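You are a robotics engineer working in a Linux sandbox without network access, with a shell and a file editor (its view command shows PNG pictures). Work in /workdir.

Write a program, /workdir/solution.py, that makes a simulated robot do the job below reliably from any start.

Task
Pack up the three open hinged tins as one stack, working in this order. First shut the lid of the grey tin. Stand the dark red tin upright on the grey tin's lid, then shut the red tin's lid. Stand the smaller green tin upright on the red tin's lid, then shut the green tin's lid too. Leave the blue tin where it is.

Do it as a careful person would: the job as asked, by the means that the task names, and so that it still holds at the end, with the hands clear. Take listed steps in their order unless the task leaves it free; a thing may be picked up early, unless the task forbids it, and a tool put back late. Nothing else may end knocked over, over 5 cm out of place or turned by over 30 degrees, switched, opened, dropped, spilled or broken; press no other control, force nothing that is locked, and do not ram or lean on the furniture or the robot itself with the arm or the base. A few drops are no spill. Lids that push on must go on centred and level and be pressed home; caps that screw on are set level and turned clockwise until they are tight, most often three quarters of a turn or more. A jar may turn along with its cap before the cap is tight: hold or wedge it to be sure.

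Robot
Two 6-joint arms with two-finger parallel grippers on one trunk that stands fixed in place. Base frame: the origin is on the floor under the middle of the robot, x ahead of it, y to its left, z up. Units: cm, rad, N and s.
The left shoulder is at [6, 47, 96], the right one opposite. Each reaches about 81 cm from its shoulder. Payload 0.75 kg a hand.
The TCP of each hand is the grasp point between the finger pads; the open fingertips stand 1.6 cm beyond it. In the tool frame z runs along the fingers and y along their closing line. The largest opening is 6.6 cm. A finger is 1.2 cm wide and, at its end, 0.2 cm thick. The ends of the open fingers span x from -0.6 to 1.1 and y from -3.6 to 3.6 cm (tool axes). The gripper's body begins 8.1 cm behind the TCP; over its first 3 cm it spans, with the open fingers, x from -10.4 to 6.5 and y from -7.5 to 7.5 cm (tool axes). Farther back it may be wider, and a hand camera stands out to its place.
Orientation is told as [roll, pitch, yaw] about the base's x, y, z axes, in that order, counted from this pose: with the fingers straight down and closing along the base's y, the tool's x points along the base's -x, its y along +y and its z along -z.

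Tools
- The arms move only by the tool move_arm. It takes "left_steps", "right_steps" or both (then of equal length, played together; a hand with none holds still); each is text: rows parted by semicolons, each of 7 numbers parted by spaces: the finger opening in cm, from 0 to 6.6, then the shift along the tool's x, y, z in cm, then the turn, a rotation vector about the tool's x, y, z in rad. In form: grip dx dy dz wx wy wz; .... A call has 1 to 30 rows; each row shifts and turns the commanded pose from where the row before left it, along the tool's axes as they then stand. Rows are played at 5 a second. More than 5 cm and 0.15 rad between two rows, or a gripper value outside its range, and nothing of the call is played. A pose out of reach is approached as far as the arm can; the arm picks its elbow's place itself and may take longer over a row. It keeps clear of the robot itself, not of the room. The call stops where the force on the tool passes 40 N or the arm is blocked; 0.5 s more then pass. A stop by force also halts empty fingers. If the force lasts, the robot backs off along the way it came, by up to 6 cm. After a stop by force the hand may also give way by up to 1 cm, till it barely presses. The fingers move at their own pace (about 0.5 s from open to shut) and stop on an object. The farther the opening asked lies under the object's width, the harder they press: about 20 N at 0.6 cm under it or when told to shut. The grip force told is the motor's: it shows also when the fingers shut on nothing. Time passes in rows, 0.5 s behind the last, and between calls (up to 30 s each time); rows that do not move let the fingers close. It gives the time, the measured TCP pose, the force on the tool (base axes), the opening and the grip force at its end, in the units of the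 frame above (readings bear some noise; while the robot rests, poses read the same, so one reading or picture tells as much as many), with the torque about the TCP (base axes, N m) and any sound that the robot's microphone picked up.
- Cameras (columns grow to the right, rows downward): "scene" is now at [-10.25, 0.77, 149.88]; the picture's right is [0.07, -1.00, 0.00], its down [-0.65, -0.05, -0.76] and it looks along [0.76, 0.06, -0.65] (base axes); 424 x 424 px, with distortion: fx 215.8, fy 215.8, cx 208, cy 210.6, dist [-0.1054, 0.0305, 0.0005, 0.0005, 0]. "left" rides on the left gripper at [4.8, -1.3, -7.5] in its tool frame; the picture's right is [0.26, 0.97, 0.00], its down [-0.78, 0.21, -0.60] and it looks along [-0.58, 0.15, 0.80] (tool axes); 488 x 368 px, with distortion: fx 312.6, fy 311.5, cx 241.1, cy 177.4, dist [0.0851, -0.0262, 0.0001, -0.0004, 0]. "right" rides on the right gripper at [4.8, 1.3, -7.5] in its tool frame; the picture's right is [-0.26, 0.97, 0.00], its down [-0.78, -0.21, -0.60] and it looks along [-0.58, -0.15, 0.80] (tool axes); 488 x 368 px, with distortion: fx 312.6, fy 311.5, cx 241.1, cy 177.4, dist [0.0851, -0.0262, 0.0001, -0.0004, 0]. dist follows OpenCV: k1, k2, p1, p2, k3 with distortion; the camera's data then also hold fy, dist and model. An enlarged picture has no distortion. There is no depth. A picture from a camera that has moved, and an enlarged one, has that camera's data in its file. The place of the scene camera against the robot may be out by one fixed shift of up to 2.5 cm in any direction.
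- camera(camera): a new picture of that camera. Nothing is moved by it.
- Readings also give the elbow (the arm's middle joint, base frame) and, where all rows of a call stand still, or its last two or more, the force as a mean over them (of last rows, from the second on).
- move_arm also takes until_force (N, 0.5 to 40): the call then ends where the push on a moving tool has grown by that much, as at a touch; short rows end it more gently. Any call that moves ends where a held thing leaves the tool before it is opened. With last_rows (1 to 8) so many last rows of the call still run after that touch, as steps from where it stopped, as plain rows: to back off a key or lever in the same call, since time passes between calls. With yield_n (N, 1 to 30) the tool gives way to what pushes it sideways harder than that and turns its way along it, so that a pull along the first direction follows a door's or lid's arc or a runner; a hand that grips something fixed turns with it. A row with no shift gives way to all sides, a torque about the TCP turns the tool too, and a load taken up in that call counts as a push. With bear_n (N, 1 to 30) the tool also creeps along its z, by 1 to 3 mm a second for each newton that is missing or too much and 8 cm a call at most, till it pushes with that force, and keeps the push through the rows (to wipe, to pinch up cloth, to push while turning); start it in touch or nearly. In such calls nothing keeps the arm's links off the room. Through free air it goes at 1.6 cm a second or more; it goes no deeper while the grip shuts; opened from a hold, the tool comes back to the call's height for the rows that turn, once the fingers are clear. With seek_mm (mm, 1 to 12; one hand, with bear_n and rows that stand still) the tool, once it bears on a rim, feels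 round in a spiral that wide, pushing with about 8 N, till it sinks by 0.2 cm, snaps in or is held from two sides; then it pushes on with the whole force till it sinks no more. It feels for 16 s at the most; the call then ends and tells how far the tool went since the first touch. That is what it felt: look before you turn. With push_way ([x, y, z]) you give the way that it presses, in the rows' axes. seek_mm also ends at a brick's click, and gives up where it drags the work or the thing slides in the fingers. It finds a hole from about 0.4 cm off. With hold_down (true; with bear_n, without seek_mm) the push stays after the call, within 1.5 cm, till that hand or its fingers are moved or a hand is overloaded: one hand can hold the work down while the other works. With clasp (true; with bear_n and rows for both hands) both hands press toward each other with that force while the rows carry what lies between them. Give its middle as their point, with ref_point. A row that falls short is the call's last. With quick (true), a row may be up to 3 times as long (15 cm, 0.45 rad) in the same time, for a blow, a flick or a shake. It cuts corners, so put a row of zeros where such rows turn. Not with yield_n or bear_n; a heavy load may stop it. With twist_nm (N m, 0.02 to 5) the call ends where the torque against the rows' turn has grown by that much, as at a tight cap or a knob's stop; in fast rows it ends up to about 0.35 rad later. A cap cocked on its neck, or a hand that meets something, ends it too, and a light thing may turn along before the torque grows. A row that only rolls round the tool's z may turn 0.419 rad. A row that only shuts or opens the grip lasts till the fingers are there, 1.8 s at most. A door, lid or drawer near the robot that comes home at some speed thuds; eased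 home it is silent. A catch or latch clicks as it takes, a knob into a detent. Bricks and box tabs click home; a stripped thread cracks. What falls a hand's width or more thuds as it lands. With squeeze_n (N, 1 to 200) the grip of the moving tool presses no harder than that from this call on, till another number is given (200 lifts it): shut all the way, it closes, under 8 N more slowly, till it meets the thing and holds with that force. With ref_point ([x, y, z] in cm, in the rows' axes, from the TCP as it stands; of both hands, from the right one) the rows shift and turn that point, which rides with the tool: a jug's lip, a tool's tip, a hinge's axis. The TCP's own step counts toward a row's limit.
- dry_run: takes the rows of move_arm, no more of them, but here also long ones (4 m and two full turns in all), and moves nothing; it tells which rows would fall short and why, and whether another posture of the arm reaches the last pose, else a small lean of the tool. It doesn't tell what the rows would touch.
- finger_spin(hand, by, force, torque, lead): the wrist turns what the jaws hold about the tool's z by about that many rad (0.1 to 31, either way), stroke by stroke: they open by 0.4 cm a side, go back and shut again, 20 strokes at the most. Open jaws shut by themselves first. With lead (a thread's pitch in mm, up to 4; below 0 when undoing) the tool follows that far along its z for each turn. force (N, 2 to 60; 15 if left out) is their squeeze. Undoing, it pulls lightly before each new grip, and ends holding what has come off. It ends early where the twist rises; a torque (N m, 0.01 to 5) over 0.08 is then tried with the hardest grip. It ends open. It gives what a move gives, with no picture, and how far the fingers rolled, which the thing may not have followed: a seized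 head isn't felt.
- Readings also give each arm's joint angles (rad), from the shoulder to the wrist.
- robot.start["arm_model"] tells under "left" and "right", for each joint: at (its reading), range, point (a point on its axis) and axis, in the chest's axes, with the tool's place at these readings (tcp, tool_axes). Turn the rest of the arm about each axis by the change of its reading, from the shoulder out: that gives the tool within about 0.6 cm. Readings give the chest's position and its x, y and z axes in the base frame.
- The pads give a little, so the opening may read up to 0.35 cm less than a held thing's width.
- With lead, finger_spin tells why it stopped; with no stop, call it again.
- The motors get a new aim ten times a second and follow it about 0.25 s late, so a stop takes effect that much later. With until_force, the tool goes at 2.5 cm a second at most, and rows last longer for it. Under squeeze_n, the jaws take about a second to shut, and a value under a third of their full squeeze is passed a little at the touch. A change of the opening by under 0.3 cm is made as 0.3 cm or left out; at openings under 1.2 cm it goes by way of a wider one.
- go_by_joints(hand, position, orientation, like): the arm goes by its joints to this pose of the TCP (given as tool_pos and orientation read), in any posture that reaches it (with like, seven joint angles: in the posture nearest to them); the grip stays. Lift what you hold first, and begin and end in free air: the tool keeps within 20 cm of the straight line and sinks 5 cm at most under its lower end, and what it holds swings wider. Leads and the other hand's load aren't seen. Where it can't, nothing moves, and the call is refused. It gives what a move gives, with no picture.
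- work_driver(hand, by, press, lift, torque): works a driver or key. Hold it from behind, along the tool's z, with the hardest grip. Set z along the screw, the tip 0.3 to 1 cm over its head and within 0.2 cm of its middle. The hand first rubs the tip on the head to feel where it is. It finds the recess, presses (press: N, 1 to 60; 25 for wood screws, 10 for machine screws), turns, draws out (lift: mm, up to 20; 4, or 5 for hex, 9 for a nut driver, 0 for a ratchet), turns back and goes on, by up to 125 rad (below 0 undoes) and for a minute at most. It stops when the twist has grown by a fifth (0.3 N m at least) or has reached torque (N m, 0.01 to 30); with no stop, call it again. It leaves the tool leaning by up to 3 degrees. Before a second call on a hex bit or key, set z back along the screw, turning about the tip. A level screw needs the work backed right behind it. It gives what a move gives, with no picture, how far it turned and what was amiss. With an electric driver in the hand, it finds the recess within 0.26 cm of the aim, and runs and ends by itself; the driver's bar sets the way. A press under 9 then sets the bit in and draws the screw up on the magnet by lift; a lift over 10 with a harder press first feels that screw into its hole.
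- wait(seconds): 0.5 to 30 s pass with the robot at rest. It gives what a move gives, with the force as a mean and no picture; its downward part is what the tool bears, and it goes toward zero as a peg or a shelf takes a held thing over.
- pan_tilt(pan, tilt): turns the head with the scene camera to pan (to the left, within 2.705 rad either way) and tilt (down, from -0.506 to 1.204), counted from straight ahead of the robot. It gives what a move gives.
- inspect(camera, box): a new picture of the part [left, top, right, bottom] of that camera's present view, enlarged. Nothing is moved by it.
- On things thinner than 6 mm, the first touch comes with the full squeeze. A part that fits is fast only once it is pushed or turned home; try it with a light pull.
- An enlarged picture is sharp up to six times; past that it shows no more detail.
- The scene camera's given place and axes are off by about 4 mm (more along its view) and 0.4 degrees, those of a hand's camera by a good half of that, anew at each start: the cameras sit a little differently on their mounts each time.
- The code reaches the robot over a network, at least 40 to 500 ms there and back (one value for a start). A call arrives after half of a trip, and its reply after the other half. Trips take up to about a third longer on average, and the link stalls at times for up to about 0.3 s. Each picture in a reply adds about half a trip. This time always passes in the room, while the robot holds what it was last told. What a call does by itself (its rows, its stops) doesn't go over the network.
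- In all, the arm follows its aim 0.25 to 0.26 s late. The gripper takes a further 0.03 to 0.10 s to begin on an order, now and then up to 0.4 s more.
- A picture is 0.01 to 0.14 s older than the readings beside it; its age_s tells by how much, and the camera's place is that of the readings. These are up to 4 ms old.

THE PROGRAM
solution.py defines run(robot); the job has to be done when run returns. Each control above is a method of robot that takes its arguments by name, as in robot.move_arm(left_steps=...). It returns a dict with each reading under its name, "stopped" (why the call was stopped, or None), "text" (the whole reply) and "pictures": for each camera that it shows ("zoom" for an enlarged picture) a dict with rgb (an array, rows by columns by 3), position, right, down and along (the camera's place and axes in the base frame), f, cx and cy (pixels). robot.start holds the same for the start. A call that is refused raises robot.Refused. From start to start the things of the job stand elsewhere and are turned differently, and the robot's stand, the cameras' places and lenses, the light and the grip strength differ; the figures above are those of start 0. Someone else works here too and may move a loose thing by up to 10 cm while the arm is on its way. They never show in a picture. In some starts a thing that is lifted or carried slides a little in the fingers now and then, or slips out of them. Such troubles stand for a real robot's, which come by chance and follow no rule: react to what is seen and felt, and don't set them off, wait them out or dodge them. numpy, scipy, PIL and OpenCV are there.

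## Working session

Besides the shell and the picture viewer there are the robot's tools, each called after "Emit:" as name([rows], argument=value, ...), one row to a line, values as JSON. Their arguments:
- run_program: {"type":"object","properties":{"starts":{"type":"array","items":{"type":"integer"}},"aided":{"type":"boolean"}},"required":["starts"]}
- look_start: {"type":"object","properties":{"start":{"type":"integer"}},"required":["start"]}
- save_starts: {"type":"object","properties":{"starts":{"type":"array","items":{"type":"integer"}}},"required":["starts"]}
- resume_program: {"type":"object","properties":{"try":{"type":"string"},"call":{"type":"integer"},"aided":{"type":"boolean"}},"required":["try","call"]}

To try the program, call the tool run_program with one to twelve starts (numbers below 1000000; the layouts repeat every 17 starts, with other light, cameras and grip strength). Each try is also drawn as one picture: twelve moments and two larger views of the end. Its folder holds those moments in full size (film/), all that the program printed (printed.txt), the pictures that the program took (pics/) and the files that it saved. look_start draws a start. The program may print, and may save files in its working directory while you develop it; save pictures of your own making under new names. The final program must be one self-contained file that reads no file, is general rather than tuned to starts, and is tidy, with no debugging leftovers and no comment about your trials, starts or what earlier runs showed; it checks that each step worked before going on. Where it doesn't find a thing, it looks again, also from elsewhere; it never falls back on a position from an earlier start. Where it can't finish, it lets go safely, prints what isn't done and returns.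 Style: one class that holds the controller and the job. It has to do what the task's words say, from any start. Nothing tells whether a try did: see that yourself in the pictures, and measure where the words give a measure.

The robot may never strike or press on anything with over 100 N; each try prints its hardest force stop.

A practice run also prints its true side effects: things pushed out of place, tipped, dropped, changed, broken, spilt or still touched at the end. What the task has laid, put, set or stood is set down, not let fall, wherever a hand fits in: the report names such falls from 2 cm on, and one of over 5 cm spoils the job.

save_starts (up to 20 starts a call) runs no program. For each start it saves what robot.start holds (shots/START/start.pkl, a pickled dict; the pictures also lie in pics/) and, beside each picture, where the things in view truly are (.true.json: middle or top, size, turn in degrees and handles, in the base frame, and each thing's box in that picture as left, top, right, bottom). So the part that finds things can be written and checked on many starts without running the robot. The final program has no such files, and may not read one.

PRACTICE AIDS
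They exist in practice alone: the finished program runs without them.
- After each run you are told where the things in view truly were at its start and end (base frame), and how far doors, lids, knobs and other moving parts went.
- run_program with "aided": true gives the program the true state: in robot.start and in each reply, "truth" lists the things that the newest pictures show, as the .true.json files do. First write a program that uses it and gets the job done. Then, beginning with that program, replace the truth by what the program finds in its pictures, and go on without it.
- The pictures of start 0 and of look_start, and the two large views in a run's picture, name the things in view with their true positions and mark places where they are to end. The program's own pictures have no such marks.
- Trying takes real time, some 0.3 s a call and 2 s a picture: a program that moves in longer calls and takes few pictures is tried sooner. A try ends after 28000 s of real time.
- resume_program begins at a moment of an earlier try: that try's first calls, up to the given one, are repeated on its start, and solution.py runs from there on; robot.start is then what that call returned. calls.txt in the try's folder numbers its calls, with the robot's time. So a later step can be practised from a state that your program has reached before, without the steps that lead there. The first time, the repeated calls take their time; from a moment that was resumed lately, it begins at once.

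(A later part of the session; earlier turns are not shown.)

Emit:
run_program(starts=[167564,805123,769514,346296,540701,181659,804011,55782,91895,670903,596116,453908])

```text
start 167564: the program ran to its end; ended at 247 s after 185 calls; force stops 0; side effects: none; picture: runs/038_start167564/film.png
truly, at the start (base frame, cm): pocket change tin lid middle [46.7, 12.1, 101.4], turned to 108.0 degrees (shut 0.0, open 108.0); mending tin middle [51.0, 30.1, 94.2], turned 90.0 degrees; mending tin lid middle [44.7, 30.1, 101.4], turned to 108.0 degrees (shut 0.0, open 108.0); plant label tin middle [37.8, -10.3, 94.7], turned 83.0 degrees; plant label tin lid middle [32.2, -9.6, 101.9], turned to 108.0 degrees (shut 0.0, open 108.0); thread spool middle [52.3, 25.2, 93.6], turned 97.0 degrees; thread spool middle [52.3, 29.5, 93.6], turned 83.0 degrees; pocket change tin middle [53.0, 12.1, 94.2], turned 90.0 degrees
truly, at the end (base frame, cm): pocket change tin lid middle [53.2, 12.1, 97.3], turned to -0.0 degrees (shut 0.0, open 108.0); mending tin middle [53.4, 12.0, 100.5], turned 90.0 degrees; mending tin lid middle [53.6, 12.0, 103.6], turned to -0.0 degrees (shut 0.0, open 108.0); plant label tin middle [54.0, 12.0, 107.3], turned 90.0 degrees; plant label tin lid middle [54.3, 12.0, 110.9], turned to -0.0 degrees (shut 0.0, open 108.0)
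truly, parts that move: pocket change tin lid turns from 0 (shut) to 108 (open) degrees: 108 at the start, -0 to 108 on the way, -0 at the end; mending tin lid turns from 0 (shut) to 108 (open) degrees: 108 at the start, -0 to 108 on the way, -0 at the end; plant label tin lid turns from 0 (shut) to 108 (open) degrees: 108 at the start, -0 to 108 on the way, -0 at the end; flower bulb tin lid turns from 0 (shut) to 108 (open) degrees: -0 at the start, -0 to -0 on the way, -0 at the end; pan cabinet drawer slides from 0 (shut) to 392 (open) mm: 0 at the start, 0 to 0 on the way, 0 at the end; food box cabinet drawer slides from 0 (shut) to 392 (open) mm: 0 at the start, 0 to 0 on the way, 0 at the end
The three tins are stacked and shut.

start 805123: the program ran to its end; ended at 286 s after 222 calls; force stops 0; side effects: none; picture: runs/038_start805123/film.png
truly, at the start (base frame, cm): pocket change tin lid middle [41.7, 10.0, 101.4], turned to 108.0 degrees (shut 0.0, open 108.0); mending tin middle [46.0, 28.0, 94.2], turned 90.0 degrees; mending tin lid middle [39.7, 28.0, 101.4], turned to 108.0 degrees (shut 0.0, open 108.0); plant label tin middle [49.5, -10.8, 94.7], turned 14.0 degrees; plant label tin lid middle [48.2, -5.3, 101.9], turned to 108.0 degrees (shut 0.0, open 108.0); thread spool middle [47.3, 23.1, 93.6], turned 97.0 degrees
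truly, at the end (base frame, cm): pocket change tin lid middle [48.2, 10.0, 97.3], turned to -0.0 degrees (shut 0.0, open 108.0); mending tin middle [48.6, 10.2, 100.5], turned 89.0 degrees; mending tin lid middle [48.8, 10.2, 103.6], turned to -0.0 degrees (shut 0.0, open 108.0); plant label tin middle [48.8, 10.3, 107.3], turned 88.0 degrees; plant label tin lid middle [49.0, 10.3, 110.9], turned to -0.0 degrees (shut 0.0, open 108.0)
truly, parts that move: pocket change tin lid turns from 0 (shut) to 108 (open) degrees: 108 at the start, -0 to 108 on the way, -0 at the end; mending tin lid turns from 0 (shut) to 108 (open) degrees: 108 at the start, -0 to 108 on the way, -0 at the end; plant label tin lid turns from 0 (shut) to 108 (open) degrees: 108 at the start, -0 to 108 on the way, -0 at the end; flower bulb tin lid turns from 0 (shut) to 108 (open) degrees: -0 at the start, -0 to -0 on the way, -0 at the end; food box cabinet drawer slides from 0 (shut) to 392 (open) mm: 0 at the start, 0 to 0 on the way, 0 at the end; pan cabinet drawer slides from 0 (shut) to 392 (open) mm: 0 at the start, 0 to 0 on the way, 0 at the end
The three tins are stacked and shut.

start 769514: the program ran to its end; ended at 287 s after 221 calls; force stops 0; side effects: none; picture: runs/038_start769514/film.png
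truly, at the start (base frame, cm): pocket change tin lid middle [46.7, -10.4, 101.4], turned to 108.0 degrees (shut 0.0, open 108.0); mending tin middle [51.0, 7.6, 94.2], turned 90.0 degrees; mending tin lid middle [44.7, 7.6, 101.4], turned to 108.0 degrees (shut 0.0, open 108.0); plant label tin middle [44.3, -34.2, 94.7], turned 47.0 degrees; plant label tin lid middle [40.2, -30.4, 101.9], turned to 108.0 degrees (shut 0.0, open 108.0); pocket change tin middle [53.0, -10.4, 94.2], turned 90.0 degrees; pan cabinet drawer middle [48.5, 39.0, 77.0], slid to 0.0 (shut 0.0, open 39.2)
truly, at the end (base frame, cm): pocket change tin lid middle [53.2, -10.4, 97.3], turned to -0.0 degrees (shut 0.0, open 108.0); mending tin middle [53.2, -10.3, 100.5], turned 90.0 degrees; mending tin lid middle [53.4, -10.3, 103.6], turned to -0.0 degrees (shut 0.0, open 108.0); plant label tin middle [53.7, -10.4, 107.3], turned 90.0 degrees; plant label tin lid middle [53.9, -10.4, 110.9], turned to -0.0 degrees (shut 0.0, open 108.0)
truly, parts that move: pocket change tin lid turns from 0 (shut) to 108 (open) degrees: 108 at the start, -0 to 108 on the way, -0 at the end; mending tin lid turns from 0 (shut) to 108 (open) degrees: 108 at the start, -0 to 108 on the way, -0 at the end; plant label tin lid turns from 0 (shut) to 108 (open) degrees: 108 at the start, -0 to 108 on the way, -0 at the end; pan cabinet drawer slides from 0 (shut) to 392 (open) mm: 0 at the start, 0 to 0 on the way, 0 at the end; food box cabinet drawer slides from 0 (shut) to 392 (open) mm: 0 at the start, 0 to 0 on the way, 0 at the end; flower bulb tin lid turns from 0 (shut) to 108 (open) degrees: -0 at the start, -0 to -0 on the way, -0 at the end
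The three tins are stacked and shut.

start 346296: the program ran to its end; ended at 281 s after 223 calls; force stops 0; side effects: none; picture: runs/038_start346296/film.png
truly, at the start (base frame, cm): pocket change tin lid middle [42.9, 10.0, 101.4], turned to 108.0 degrees (shut 0.0, open 108.0); mending tin middle [47.2, 28.0, 94.2], turned 90.0 degrees; mending tin lid middle [40.9, 28.0, 101.4], turned to 108.0 degrees (shut 0.0, open 108.0); plant label tin middle [54.7, -18.3, 94.7], turned 113.0 degrees; plant label tin lid middle [49.5, -20.5, 101.9], turned to 108.0 degrees (shut 0.0, open 108.0); thread spool middle [48.5, 23.1, 93.6], turned 97.0 degrees
truly, at the end (base frame, cm): pocket change tin lid middle [49.4, 10.0, 97.3], turned to -0.0 degrees (shut 0.0, open 108.0); mending tin middle [49.6, 10.1, 100.5], turned 90.0 degrees; mending tin lid middle [49.8, 10.1, 103.6], turned to -0.0 degrees (shut 0.0, open 108.0); plant label tin middle [50.1, 10.3, 107.3], turned 90.0 degrees; plant label tin lid middle [50.3, 10.3, 110.9], turned to -0.0 degrees (shut 0.0, open 108.0)
truly, parts that move: pocket change tin lid turns from 0 (shut) to 108 (open) degrees: 108 at the start, -0 to 108 on the way, -0 at the end; mending tin lid turns from 0 (shut) to 108 (open) degrees: 108 at the start, -0 to 108 on the way, -0 at the end; plant label tin lid turns from 0 (shut) to 108 (open) degrees: 108 at the start, -0 to 108 on the way, -0 at the end; flower bulb tin lid turns from 0 (shut) to 108 (open) degrees: -0 at the start, -0 to -0 on the way, -0 at the end; food box cabinet drawer slides from 0 (shut) to 392 (open) mm: 0 at the start, 0 to 0 on the way, 0 at the end; pan cabinet drawer slides from 0 (shut) to 392 (open) mm: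 0 at the start, 0 to 0 on the way, 0 at the end
The three tins are stacked and shut.

start 540701: the program ran to its end; ended at 322 s after 246 calls; force stops 0; side effects: none; picture: runs/038_start540701/film.png
truly, at the start (base frame, cm): pocket change tin lid middle [46.7, 10.0, 101.4], turned to 108.0 degrees (shut 0.0, open 108.0); mending tin middle [51.0, 28.0, 94.2], turned 90.0 degrees; mending tin lid middle [44.7, 28.0, 101.4], turned to 108.0 degrees (shut 0.0, open 108.0); plant label tin middle [49.7, -9.4, 94.7], turned 61.0 degrees; plant label tin lid middle [44.8, -6.7, 101.9], turned to 108.0 degrees (shut 0.0, open 108.0); pan cabinet drawer middle [48.5, 34.0, 77.0], slid to 0.0 (shut 0.0, open 39.2)
truly, at the end (base frame, cm): pocket change tin lid middle [53.2, 10.0, 97.3], turned to -0.0 degrees (shut 0.0, open 108.0); mending tin middle [53.4, 9.6, 100.5], turned 90.0 degrees; mending tin lid middle [53.6, 9.6, 103.6], turned to -0.0 degrees (shut 0.0, open 108.0); plant label tin middle [53.8, 9.8, 107.3], turned 90.0 degrees; plant label tin lid middle [54.0, 9.8, 110.9], turned to -0.0 degrees (shut 0.0, open 108.0)
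truly, parts that move: pocket change tin lid turns from 0 (shut) to 108 (open) degrees: 108 at the start, -0 to 108 on the way, -0 at the end; mending tin lid turns from 0 (shut) to 108 (open) degrees: 108 at the start, -0 to 108 on the way, -0 at the end; plant label tin lid turns from 0 (shut) to 108 (open) degrees: 108 at the start, -0 to 108 on the way, -0 at the end; pan cabinet drawer slides from 0 (shut) to 392 (open) mm: 0 at the start, 0 to 0 on the way, 0 at the end; food box cabinet drawer slides from 0 (shut) to 392 (open) mm: 0 at the start, 0 to 0 on the way, 0 at the end; flower bulb tin lid turns from 0 (shut) to 108 (open) degrees: -0 at the start, -0 to -0 on the way, -0 at the end
The three tins are stacked and shut.

start 181659: the program ran to its end; ended at 362 s after 223 calls; force stops 0; side effects: none; picture: runs/038_start181659/film.png
truly, at the start (base frame, cm): pocket change tin lid middle [46.7, 0.1, 101.4], turned to 108.0 degrees (shut 0.0, open 108.0); mending tin middle [51.0, 18.1, 94.2], turned 90.0 degrees; mending tin lid middle [44.7, 18.1, 101.4], turned to 108.0 degrees (shut 0.0, open 108.0); plant label tin middle [60.3, -21.8, 94.7], turned 33.0 degrees; plant label tin lid middle [57.3, -17.1, 101.9], turned to 108.0 degrees (shut 0.0, open 108.0); pan cabinet drawer middle [48.5, 49.0, 77.0], slid to 0.0 (shut 0.0, open 39.2)
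truly, at the end (base frame, cm): pocket change tin lid middle [53.2, 0.1, 97.3], turned to -0.0 degrees (shut 0.0, open 108.0); mending tin middle [53.3, -0.1, 100.5], turned 90.0 degrees; mending tin lid middle [53.5, -0.1, 103.6], turned to -0.0 degrees (shut 0.0, open 108.0); plant label tin middle [53.9, 0.2, 107.3], turned 90.0 degrees; plant label tin lid middle [54.1, 0.2, 110.9], turned to -0.0 degrees (shut 0.0, open 108.0)
truly, parts that move: pocket change tin lid turns from 0 (shut) to 108 (open) degrees: 108 at the start, -0 to 108 on the way, -0 at the end; mending tin lid turns from 0 (shut) to 108 (open) degrees: 108 at the start, -0 to 108 on the way, -0 at the end; plant label tin lid turns from 0 (shut) to 108 (open) degrees: 108 at the start, -0 to 108 on the way, -0 at the end; pan cabinet drawer slides from 0 (shut) to 392 (open) mm: 0 at the start, 0 to 0 on the way, 0 at the end; food box cabinet drawer slides from 0 (shut) to 392 (open) mm: 0 at the start, 0 to 0 on the way, 0 at the end; flower bulb tin lid turns from 0 (shut) to 108 (open) degrees: -0 at the start, -0 to -0 on the way, -0 at the end
The three tins are stacked and shut.

start 804011: the program ran to its end; ended at 300 s after 194 calls; force stops 0; side effects: none; picture: runs/038_start804011/film.png
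truly, at the start (base frame, cm): pocket change tin lid middle [46.7, 15.6, 101.4], turned to 108.0 degrees (shut 0.0, open 108.0); mending tin middle [51.0, 33.6, 94.2], turned 90.0 degrees; mending tin lid middle [44.7, 33.6, 101.4], turned to 108.0 degrees (shut 0.0, open 108.0); plant label tin middle [42.9, -8.8, 94.7], turned 89.0 degrees; plant label tin lid middle [37.3, -8.8, 101.9], turned to 108.0 degrees (shut 0.0, open 108.0); thread spool middle [52.3, 28.7, 93.6], turned 97.0 degrees; pocket change tin middle [53.0, 15.6, 94.2], turned 90.0 degrees; thread spool middle [52.3, 33.0, 93.6], turned 83.0 degrees
truly, at the end (base frame, cm): pocket change tin lid middle [53.2, 15.6, 97.3], turned to -0.0 degrees (shut 0.0, open 108.0); mending tin middle [53.4, 15.8, 100.5], turned 90.0 degrees; mending tin lid middle [53.6, 15.8, 103.6], turned to -0.0 degrees (shut 0.0, open 108.0); plant label tin middle [53.7, 16.1, 107.3], turned 90.0 degrees; plant label tin lid middle [53.9, 16.1, 110.9], turned to -0.0 degrees (shut 0.0, open 108.0)
truly, parts that move: pocket change tin lid turns from 0 (shut) to 108 (open) degrees: 108 at the start, -0 to 108 on the way, -0 at the end; mending tin lid turns from 0 (shut) to 108 (open) degrees: 108 at the start, -0 to 108 on the way, -0 at the end; plant label tin lid turns from 0 (shut) to 108 (open) degrees: 108 at the start, -0 to 108 on the way, -0 at the end; food box cabinet drawer slides from 0 (shut) to 392 (open) mm: 0 at the start, 0 to 0 on the way, 0 at the end; flower bulb tin lid turns from 0 (shut) to 108 (open) degrees: -0 at the start, -0 to -0 on the way, -0 at the end; pan cabinet drawer slides from 0 (shut) to 392 (open) mm: 0 at the start, 0 to 0 on the way, 0 at the end
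The three tins are stacked and shut.

start 55782: the program ran to its end; ended at 275 s after 231 calls; force stops 0; side effects: none; picture: runs/038_start55782/film.png
truly, at the start (base frame, cm): pocket change tin lid middle [32.1, 5.0, 101.4], turned to 108.0 degrees (shut 0.0, open 108.0); mending tin middle [36.4, 23.0, 94.2], turned 90.0 degrees; mending tin lid middle [30.1, 23.0, 101.4], turned to 108.0 degrees (shut 0.0, open 108.0); plant label tin middle [40.3, -14.2, 94.7], turned -10.0 degrees; plant label tin lid middle [41.3, -8.7, 101.9], turned to 108.0 degrees (shut 0.0, open 108.0); thread spool middle [37.7, 22.4, 93.6], turned 83.0 degrees; thread spool middle [37.7, 18.1, 93.6], turned 97.0 degrees; pocket change tin middle [38.4, 5.0, 94.2], turned 90.0 degrees; brass token middle [40.3, 8.2, 92.0], turned 86.0 degrees; brass token middle [40.2, 4.1, 92.0], turned 93.0 degrees; brass token middle [40.0, 0.4, 92.0], turned 90.0 degrees; plant label middle [39.8, -16.4, 92.0], turned -10.0 degrees; plant label middle [40.1, -14.5, 92.0], turned -9.0 degrees; plant label middle [40.4, -12.5, 92.0], turned -10.0 degrees; flower bulb tin lid middle [60.6, 5.0, 98.4], turned to -0.0 degrees (shut 0.0, open 108.0)
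truly, at the end (base frame, cm): pocket change tin lid middle [38.6, 5.0, 97.3], turned to -0.0 degrees (shut 0.0, open 108.0); mending tin middle [38.9, 5.0, 100.5], turned 90.0 degrees; mending tin lid middle [39.1, 5.0, 103.6], turned to -0.0 degrees (shut 0.0, open 108.0); plant label tin middle [39.4, 5.2, 107.3], turned 90.0 degrees; plant label tin lid middle [39.6, 5.2, 110.9], turned to -0.0 degrees (shut 0.0, open 108.0)
truly, parts that move: pocket change tin lid turns from 0 (shut) to 108 (open) degrees: 108 at the start, -0 to 108 on the way, -0 at the end; mending tin lid turns from 0 (shut) to 108 (open) degrees: 108 at the start, -0 to 108 on the way, -0 at the end; plant label tin lid turns from 0 (shut) to 108 (open) degrees: 108 at the start, -0 to 108 on the way, -0 at the end; flower bulb tin lid turns from 0 (shut) to 108 (open) degrees: -0 at the start, -0 to -0 on the way, -0 at the end; pan cabinet drawer slides from 0 (shut) to 392 (open) mm: 0 at the start, 0 to 0 on the way, 0 at the end; food box cabinet drawer slides from 0 (shut) to 392 (open) mm: 0 at the start, 0 to 0 on the way, 0 at the end
The three tins are stacked and shut.

start 91895: the program ran to its end; ended at 354 s after 219 calls; force stops 0; side effects: none; picture: runs/038_start91895/film.png
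truly, at the start (base frame, cm): pocket change tin lid middle [28.5, 5.0, 101.4], turned to 108.0 degrees (shut 0.0, open 108.0); mending tin middle [32.8, 23.0, 94.2], turned 90.0 degrees; mending tin lid middle [26.5, 23.0, 101.4], turned to 108.0 degrees (shut 0.0, open 108.0); plant label tin middle [43.7, -21.3, 94.7], turned 54.0 degrees; plant label tin lid middle [39.1, -18.0, 101.9], turned to 108.0 degrees (shut 0.0, open 108.0); thread spool middle [34.1, 18.1, 93.6], turned 97.0 degrees; pan cabinet drawer middle [48.5, 39.0, 77.0], slid to 0.0 (shut 0.0, open 39.2)
truly, at the end (base frame, cm): pocket change tin lid middle [35.0, 5.0, 97.3], turned to -0.0 degrees (shut 0.0, open 108.0); mending tin middle [35.2, 4.9, 100.5], turned 89.0 degrees; mending tin lid middle [35.3, 4.9, 103.6], turned to -0.0 degrees (shut 0.0, open 108.0); plant label tin middle [35.6, 5.2, 107.3], turned 89.0 degrees; plant label tin lid middle [35.8, 5.2, 110.9], turned to -0.0 degrees (shut 0.0, open 108.0)
truly, parts that move: pocket change tin lid turns from 0 (shut) to 108 (open) degrees: 108 at the start, -0 to 108 on the way, -0 at the end; mending tin lid turns from 0 (shut) to 108 (open) degrees: 108 at the start, -0 to 108 on the way, -0 at the end; plant label tin lid turns from 0 (shut) to 108 (open) degrees: 108 at the start, -0 to 108 on the way, -0 at the end; pan cabinet drawer slides from 0 (shut) to 392 (open) mm: 0 at the start, 0 to 0 on the way, 0 at the end; flower bulb tin lid turns from 0 (shut) to 108 (open) degrees: -0 at the start, -0 to -0 on the way, -0 at the end; food box cabinet drawer slides from 0 (shut) to 392 (open) mm: 0 at the start, 0 to 0 on the way, 0 at the end
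The three tins are stacked and shut.

start 670903: the program ran to its end; ended at 272 s after 189 calls; force stops 0; side effects: none; picture: runs/038_start670903/film.png
truly, at the start (base frame, cm): pocket change tin lid middle [40.4, 5.0, 101.4], turned to 108.0 degrees (shut 0.0, open 108.0); mending tin middle [44.7, 23.0, 94.2], turned 90.0 degrees; mending tin lid middle [38.4, 23.0, 101.4], turned to 108.0 degrees (shut 0.0, open 108.0); plant label tin middle [45.5, -23.4, 94.7], turned 92.0 degrees; plant label tin lid middle [39.9, -23.6, 101.9], turned to 108.0 degrees (shut 0.0, open 108.0); thread spool middle [46.0, 18.1, 93.6], turned 97.0 degrees; pan cabinet drawer middle [48.5, 39.0, 77.0], slid to 0.0 (shut 0.0, open 39.2)
truly, at the end (base frame, cm): pocket change tin lid middle [46.9, 5.0, 97.3], turned to -0.0 degrees (shut 0.0, open 108.0); mending tin middle [47.6, 4.9, 100.5], turned 90.0 degrees; mending tin lid middle [47.8, 4.9, 103.6], turned to -0.0 degrees (shut 0.0, open 108.0); plant label tin middle [48.2, 5.3, 107.3], turned 89.0 degrees; plant label tin lid middle [48.4, 5.3, 110.9], turned to -0.0 degrees (shut 0.0, open 108.0)
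truly, parts that move: pocket change tin lid turns from 0 (shut) to 108 (open) degrees: 108 at the start, -0 to 108 on the way, -0 at the end; mending tin lid turns from 0 (shut) to 108 (open) degrees: 108 at the start, -0 to 108 on the way, -0 at the end; plant label tin lid turns from 0 (shut) to 108 (open) degrees: 108 at the start, -0 to 108 on the way, -0 at the end; pan cabinet drawer slides from 0 (shut) to 392 (open) mm: 0 at the start, 0 to 0 on the way, 0 at the end; food box cabinet drawer slides from 0 (shut) to 392 (open) mm: 0 at the start, 0 to 0 on the way, 0 at the end; flower bulb tin lid turns from 0 (shut) to 108 (open) degrees: -0 at the start, -0 to -0 on the way, -0 at the end
The three tins are stacked and shut.

start 596116: the program ran to its end; ended at 361 s after 255 calls; force stops 0; side effects: none; picture: runs/038_start596116/film.png
truly, at the start (base frame, cm): pocket change tin lid middle [43.3, 5.0, 101.4], turned to 108.0 degrees (shut 0.0, open 108.0); mending tin middle [47.6, 23.0, 94.2], turned 90.0 degrees; mending tin lid middle [41.3, 23.0, 101.4], turned to 108.0 degrees (shut 0.0, open 108.0); plant label tin middle [45.9, -23.5, 94.7], turned -69.0 degrees; plant label tin lid middle [51.1, -21.5, 101.9], turned to 108.0 degrees (shut 0.0, open 108.0); plant label middle [47.4, -22.7, 92.0], turned -69.0 degrees
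truly, at the end (base frame, cm): pocket change tin lid middle [49.8, 5.0, 97.3], turned to -0.0 degrees (shut 0.0, open 108.0); mending tin middle [50.2, 5.1, 100.5], turned 91.0 degrees; mending tin lid middle [50.4, 5.1, 103.6], turned to -0.0 degrees (shut 0.0, open 108.0); plant label tin middle [51.1, 4.9, 107.3], turned 92.0 degrees; plant label tin lid middle [51.3, 4.9, 110.9], turned to -0.0 degrees (shut 0.0, open 108.0)
truly, parts that move: pocket change tin lid turns from 0 (shut) to 108 (open) degrees: 108 at the start, -0 to 108 on the way, -0 at the end; mending tin lid turns from 0 (shut) to 108 (open) degrees: 108 at the start, -0 to 108 on the way, -0 at the end; plant label tin lid turns from 0 (shut) to 108 (open) degrees: 108 at the start, -0 to 108 on the way, -0 at the end; flower bulb tin lid turns from 0 (shut) to 108 (open) degrees: -0 at the start, -0 to -0 on the way, -0 at the end; pan cabinet drawer slides from 0 (shut) to 392 (open) mm: 0 at the start, 0 to 0 on the way, 0 at the end; food box cabinet drawer slides from 0 (shut) to 392 (open) mm: 0 at the start, 0 to 0 on the way, 0 at the end
The three tins are stacked and shut.

start 453908: the program ran to its end; ended at 263 s after 217 calls; force stops 0; side effects: none; picture: runs/038_start453908/film.png
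truly, at the start (base frame, cm): pocket change tin lid middle [46.7, 15.0, 101.4], turned to 108.0 degrees (shut 0.0, open 108.0); mending tin middle [51.0, 33.0, 94.2], turned 90.0 degrees; mending tin lid middle [44.7, 33.0, 101.4], turned to 108.0 degrees (shut 0.0, open 108.0); plant label tin middle [50.3, -5.0, 94.7], turned 19.0 degrees; plant label tin lid middle [48.5, 0.3, 101.9], turned to 108.0 degrees (shut 0.0, open 108.0); thread spool middle [52.3, 28.1, 93.6], turned 97.0 degrees; thread spool middle [52.3, 32.4, 93.6], turned 83.0 degrees; pocket change tin middle [53.0, 15.0, 94.2], turned 90.0 degrees
truly, at the end (base frame, cm): pocket change tin lid middle [53.2, 15.0, 97.3], turned to -0.0 degrees (shut 0.0, open 108.0); mending tin middle [53.3, 15.1, 100.5], turned 90.0 degrees; mending tin lid middle [53.5, 15.1, 103.6], turned to -0.0 degrees (shut 0.0, open 108.0); plant label tin middle [53.6, 15.3, 107.3], turned 89.0 degrees; plant label tin lid middle [53.9, 15.3, 110.9], turned to -0.0 degrees (shut 0.0, open 108.0)
truly, parts that move: pocket change tin lid turns from 0 (shut) to 108 (open) degrees: 108 at the start, -0 to 108 on the way, -0 at the end; mending tin lid turns from 0 (shut) to 108 (open) degrees: 108 at the start, -0 to 108 on the way, -0 at the end; plant label tin lid turns from 0 (shut) to 108 (open) degrees: 108 at the start, -0 to 108 on the way, -0 at the end; food box cabinet drawer slides from 0 (shut) to 392 (open) mm: 0 at the start, 0 to 0 on the way, 0 at the end; flower bulb tin lid turns from 0 (shut) to 108 (open) degrees: -0 at the start, -0 to -0 on the way, -0 at the end; pan cabinet drawer slides from 0 (shut) to 392 (open) mm: 0 at the start, 0 to 0 on the way, 0 at the end
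The three tins are stacked and shut.
```

View /workdir/runs/038_start596116/film.png

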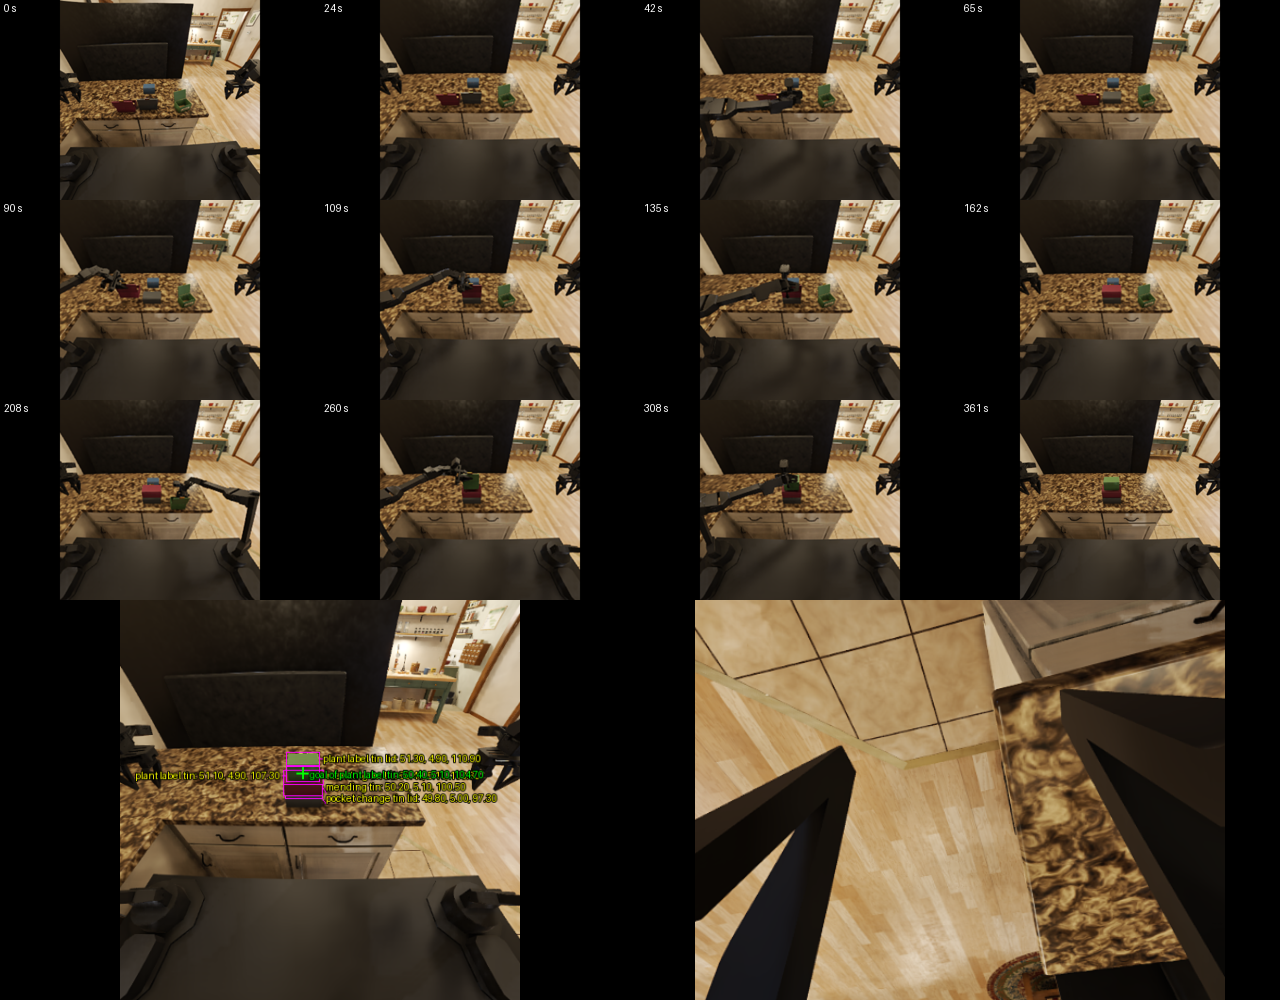

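```bash
cd /workdir; md5sum solution.py dev/final_a.py runs/038_start596116/solution.py; for s in 540701 596116 55782 453908; do echo $s; tail -36 runs/038_start$s/calls.txt | awk '{printf "%s ", substr($4,1,1)}'; echo; done
```

```text
3cf837a2e5550c4a95a7641bea278380  solution.py
3cf837a2e5550c4a95a7641bea278380  dev/final_a.py
3cf837a2e5550c4a95a7641bea278380  runs/038_start596116/solution.py
540701
m m m m m m i i i i m i m i m m m m m m m m m m m m m m m m m m i i i i 
596116
m m m m m m i i i i m i m i m m m m m m m m m m m m m m m m m m i i i i 
55782
i m m m m m i i i i m i m i m i m m m m m m m m m m m m m m m m i i i i 
453908
i m m m m m i i i i m i m i m i m m m m m m m m m m m m m m m m i i i i 
```

```bash
cd /workdir && md5sum solution.py dev/final_a.py && wc -l solution.py && python3 -c "import ast;t=ast.parse(open('solution.py').read());print([n.name for n in t.body if isinstance(n,(ast.ClassDef,ast.FunctionDef))])" && grep -nE "open\(|pickle|truth|np\.load|imread" solution.py; ls runs | tail -14
```

```text
3cf837a2e5550c4a95a7641bea278380  solution.py
3cf837a2e5550c4a95a7641bea278380  dev/final_a.py
1310 solution.py
['turn', 'turn_vector', 'unit', 'yaw_of', 'chain', 'inverse', 'stacked', 'backed_off', 'raised', 'corners_of', 'hinge_of', 'parts_of', 'hollow_parts_of', 'top_of', 'clearance', 'project', 'ray_entry', 'TinStacker', 'run']
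037_start892229
037_start942082
038_start167564
038_start181659
038_start346296
038_start453908
038_start540701
038_start55782
038_start596116
038_start670903
038_start769514
038_start804011
038_start805123
038_start91895
```

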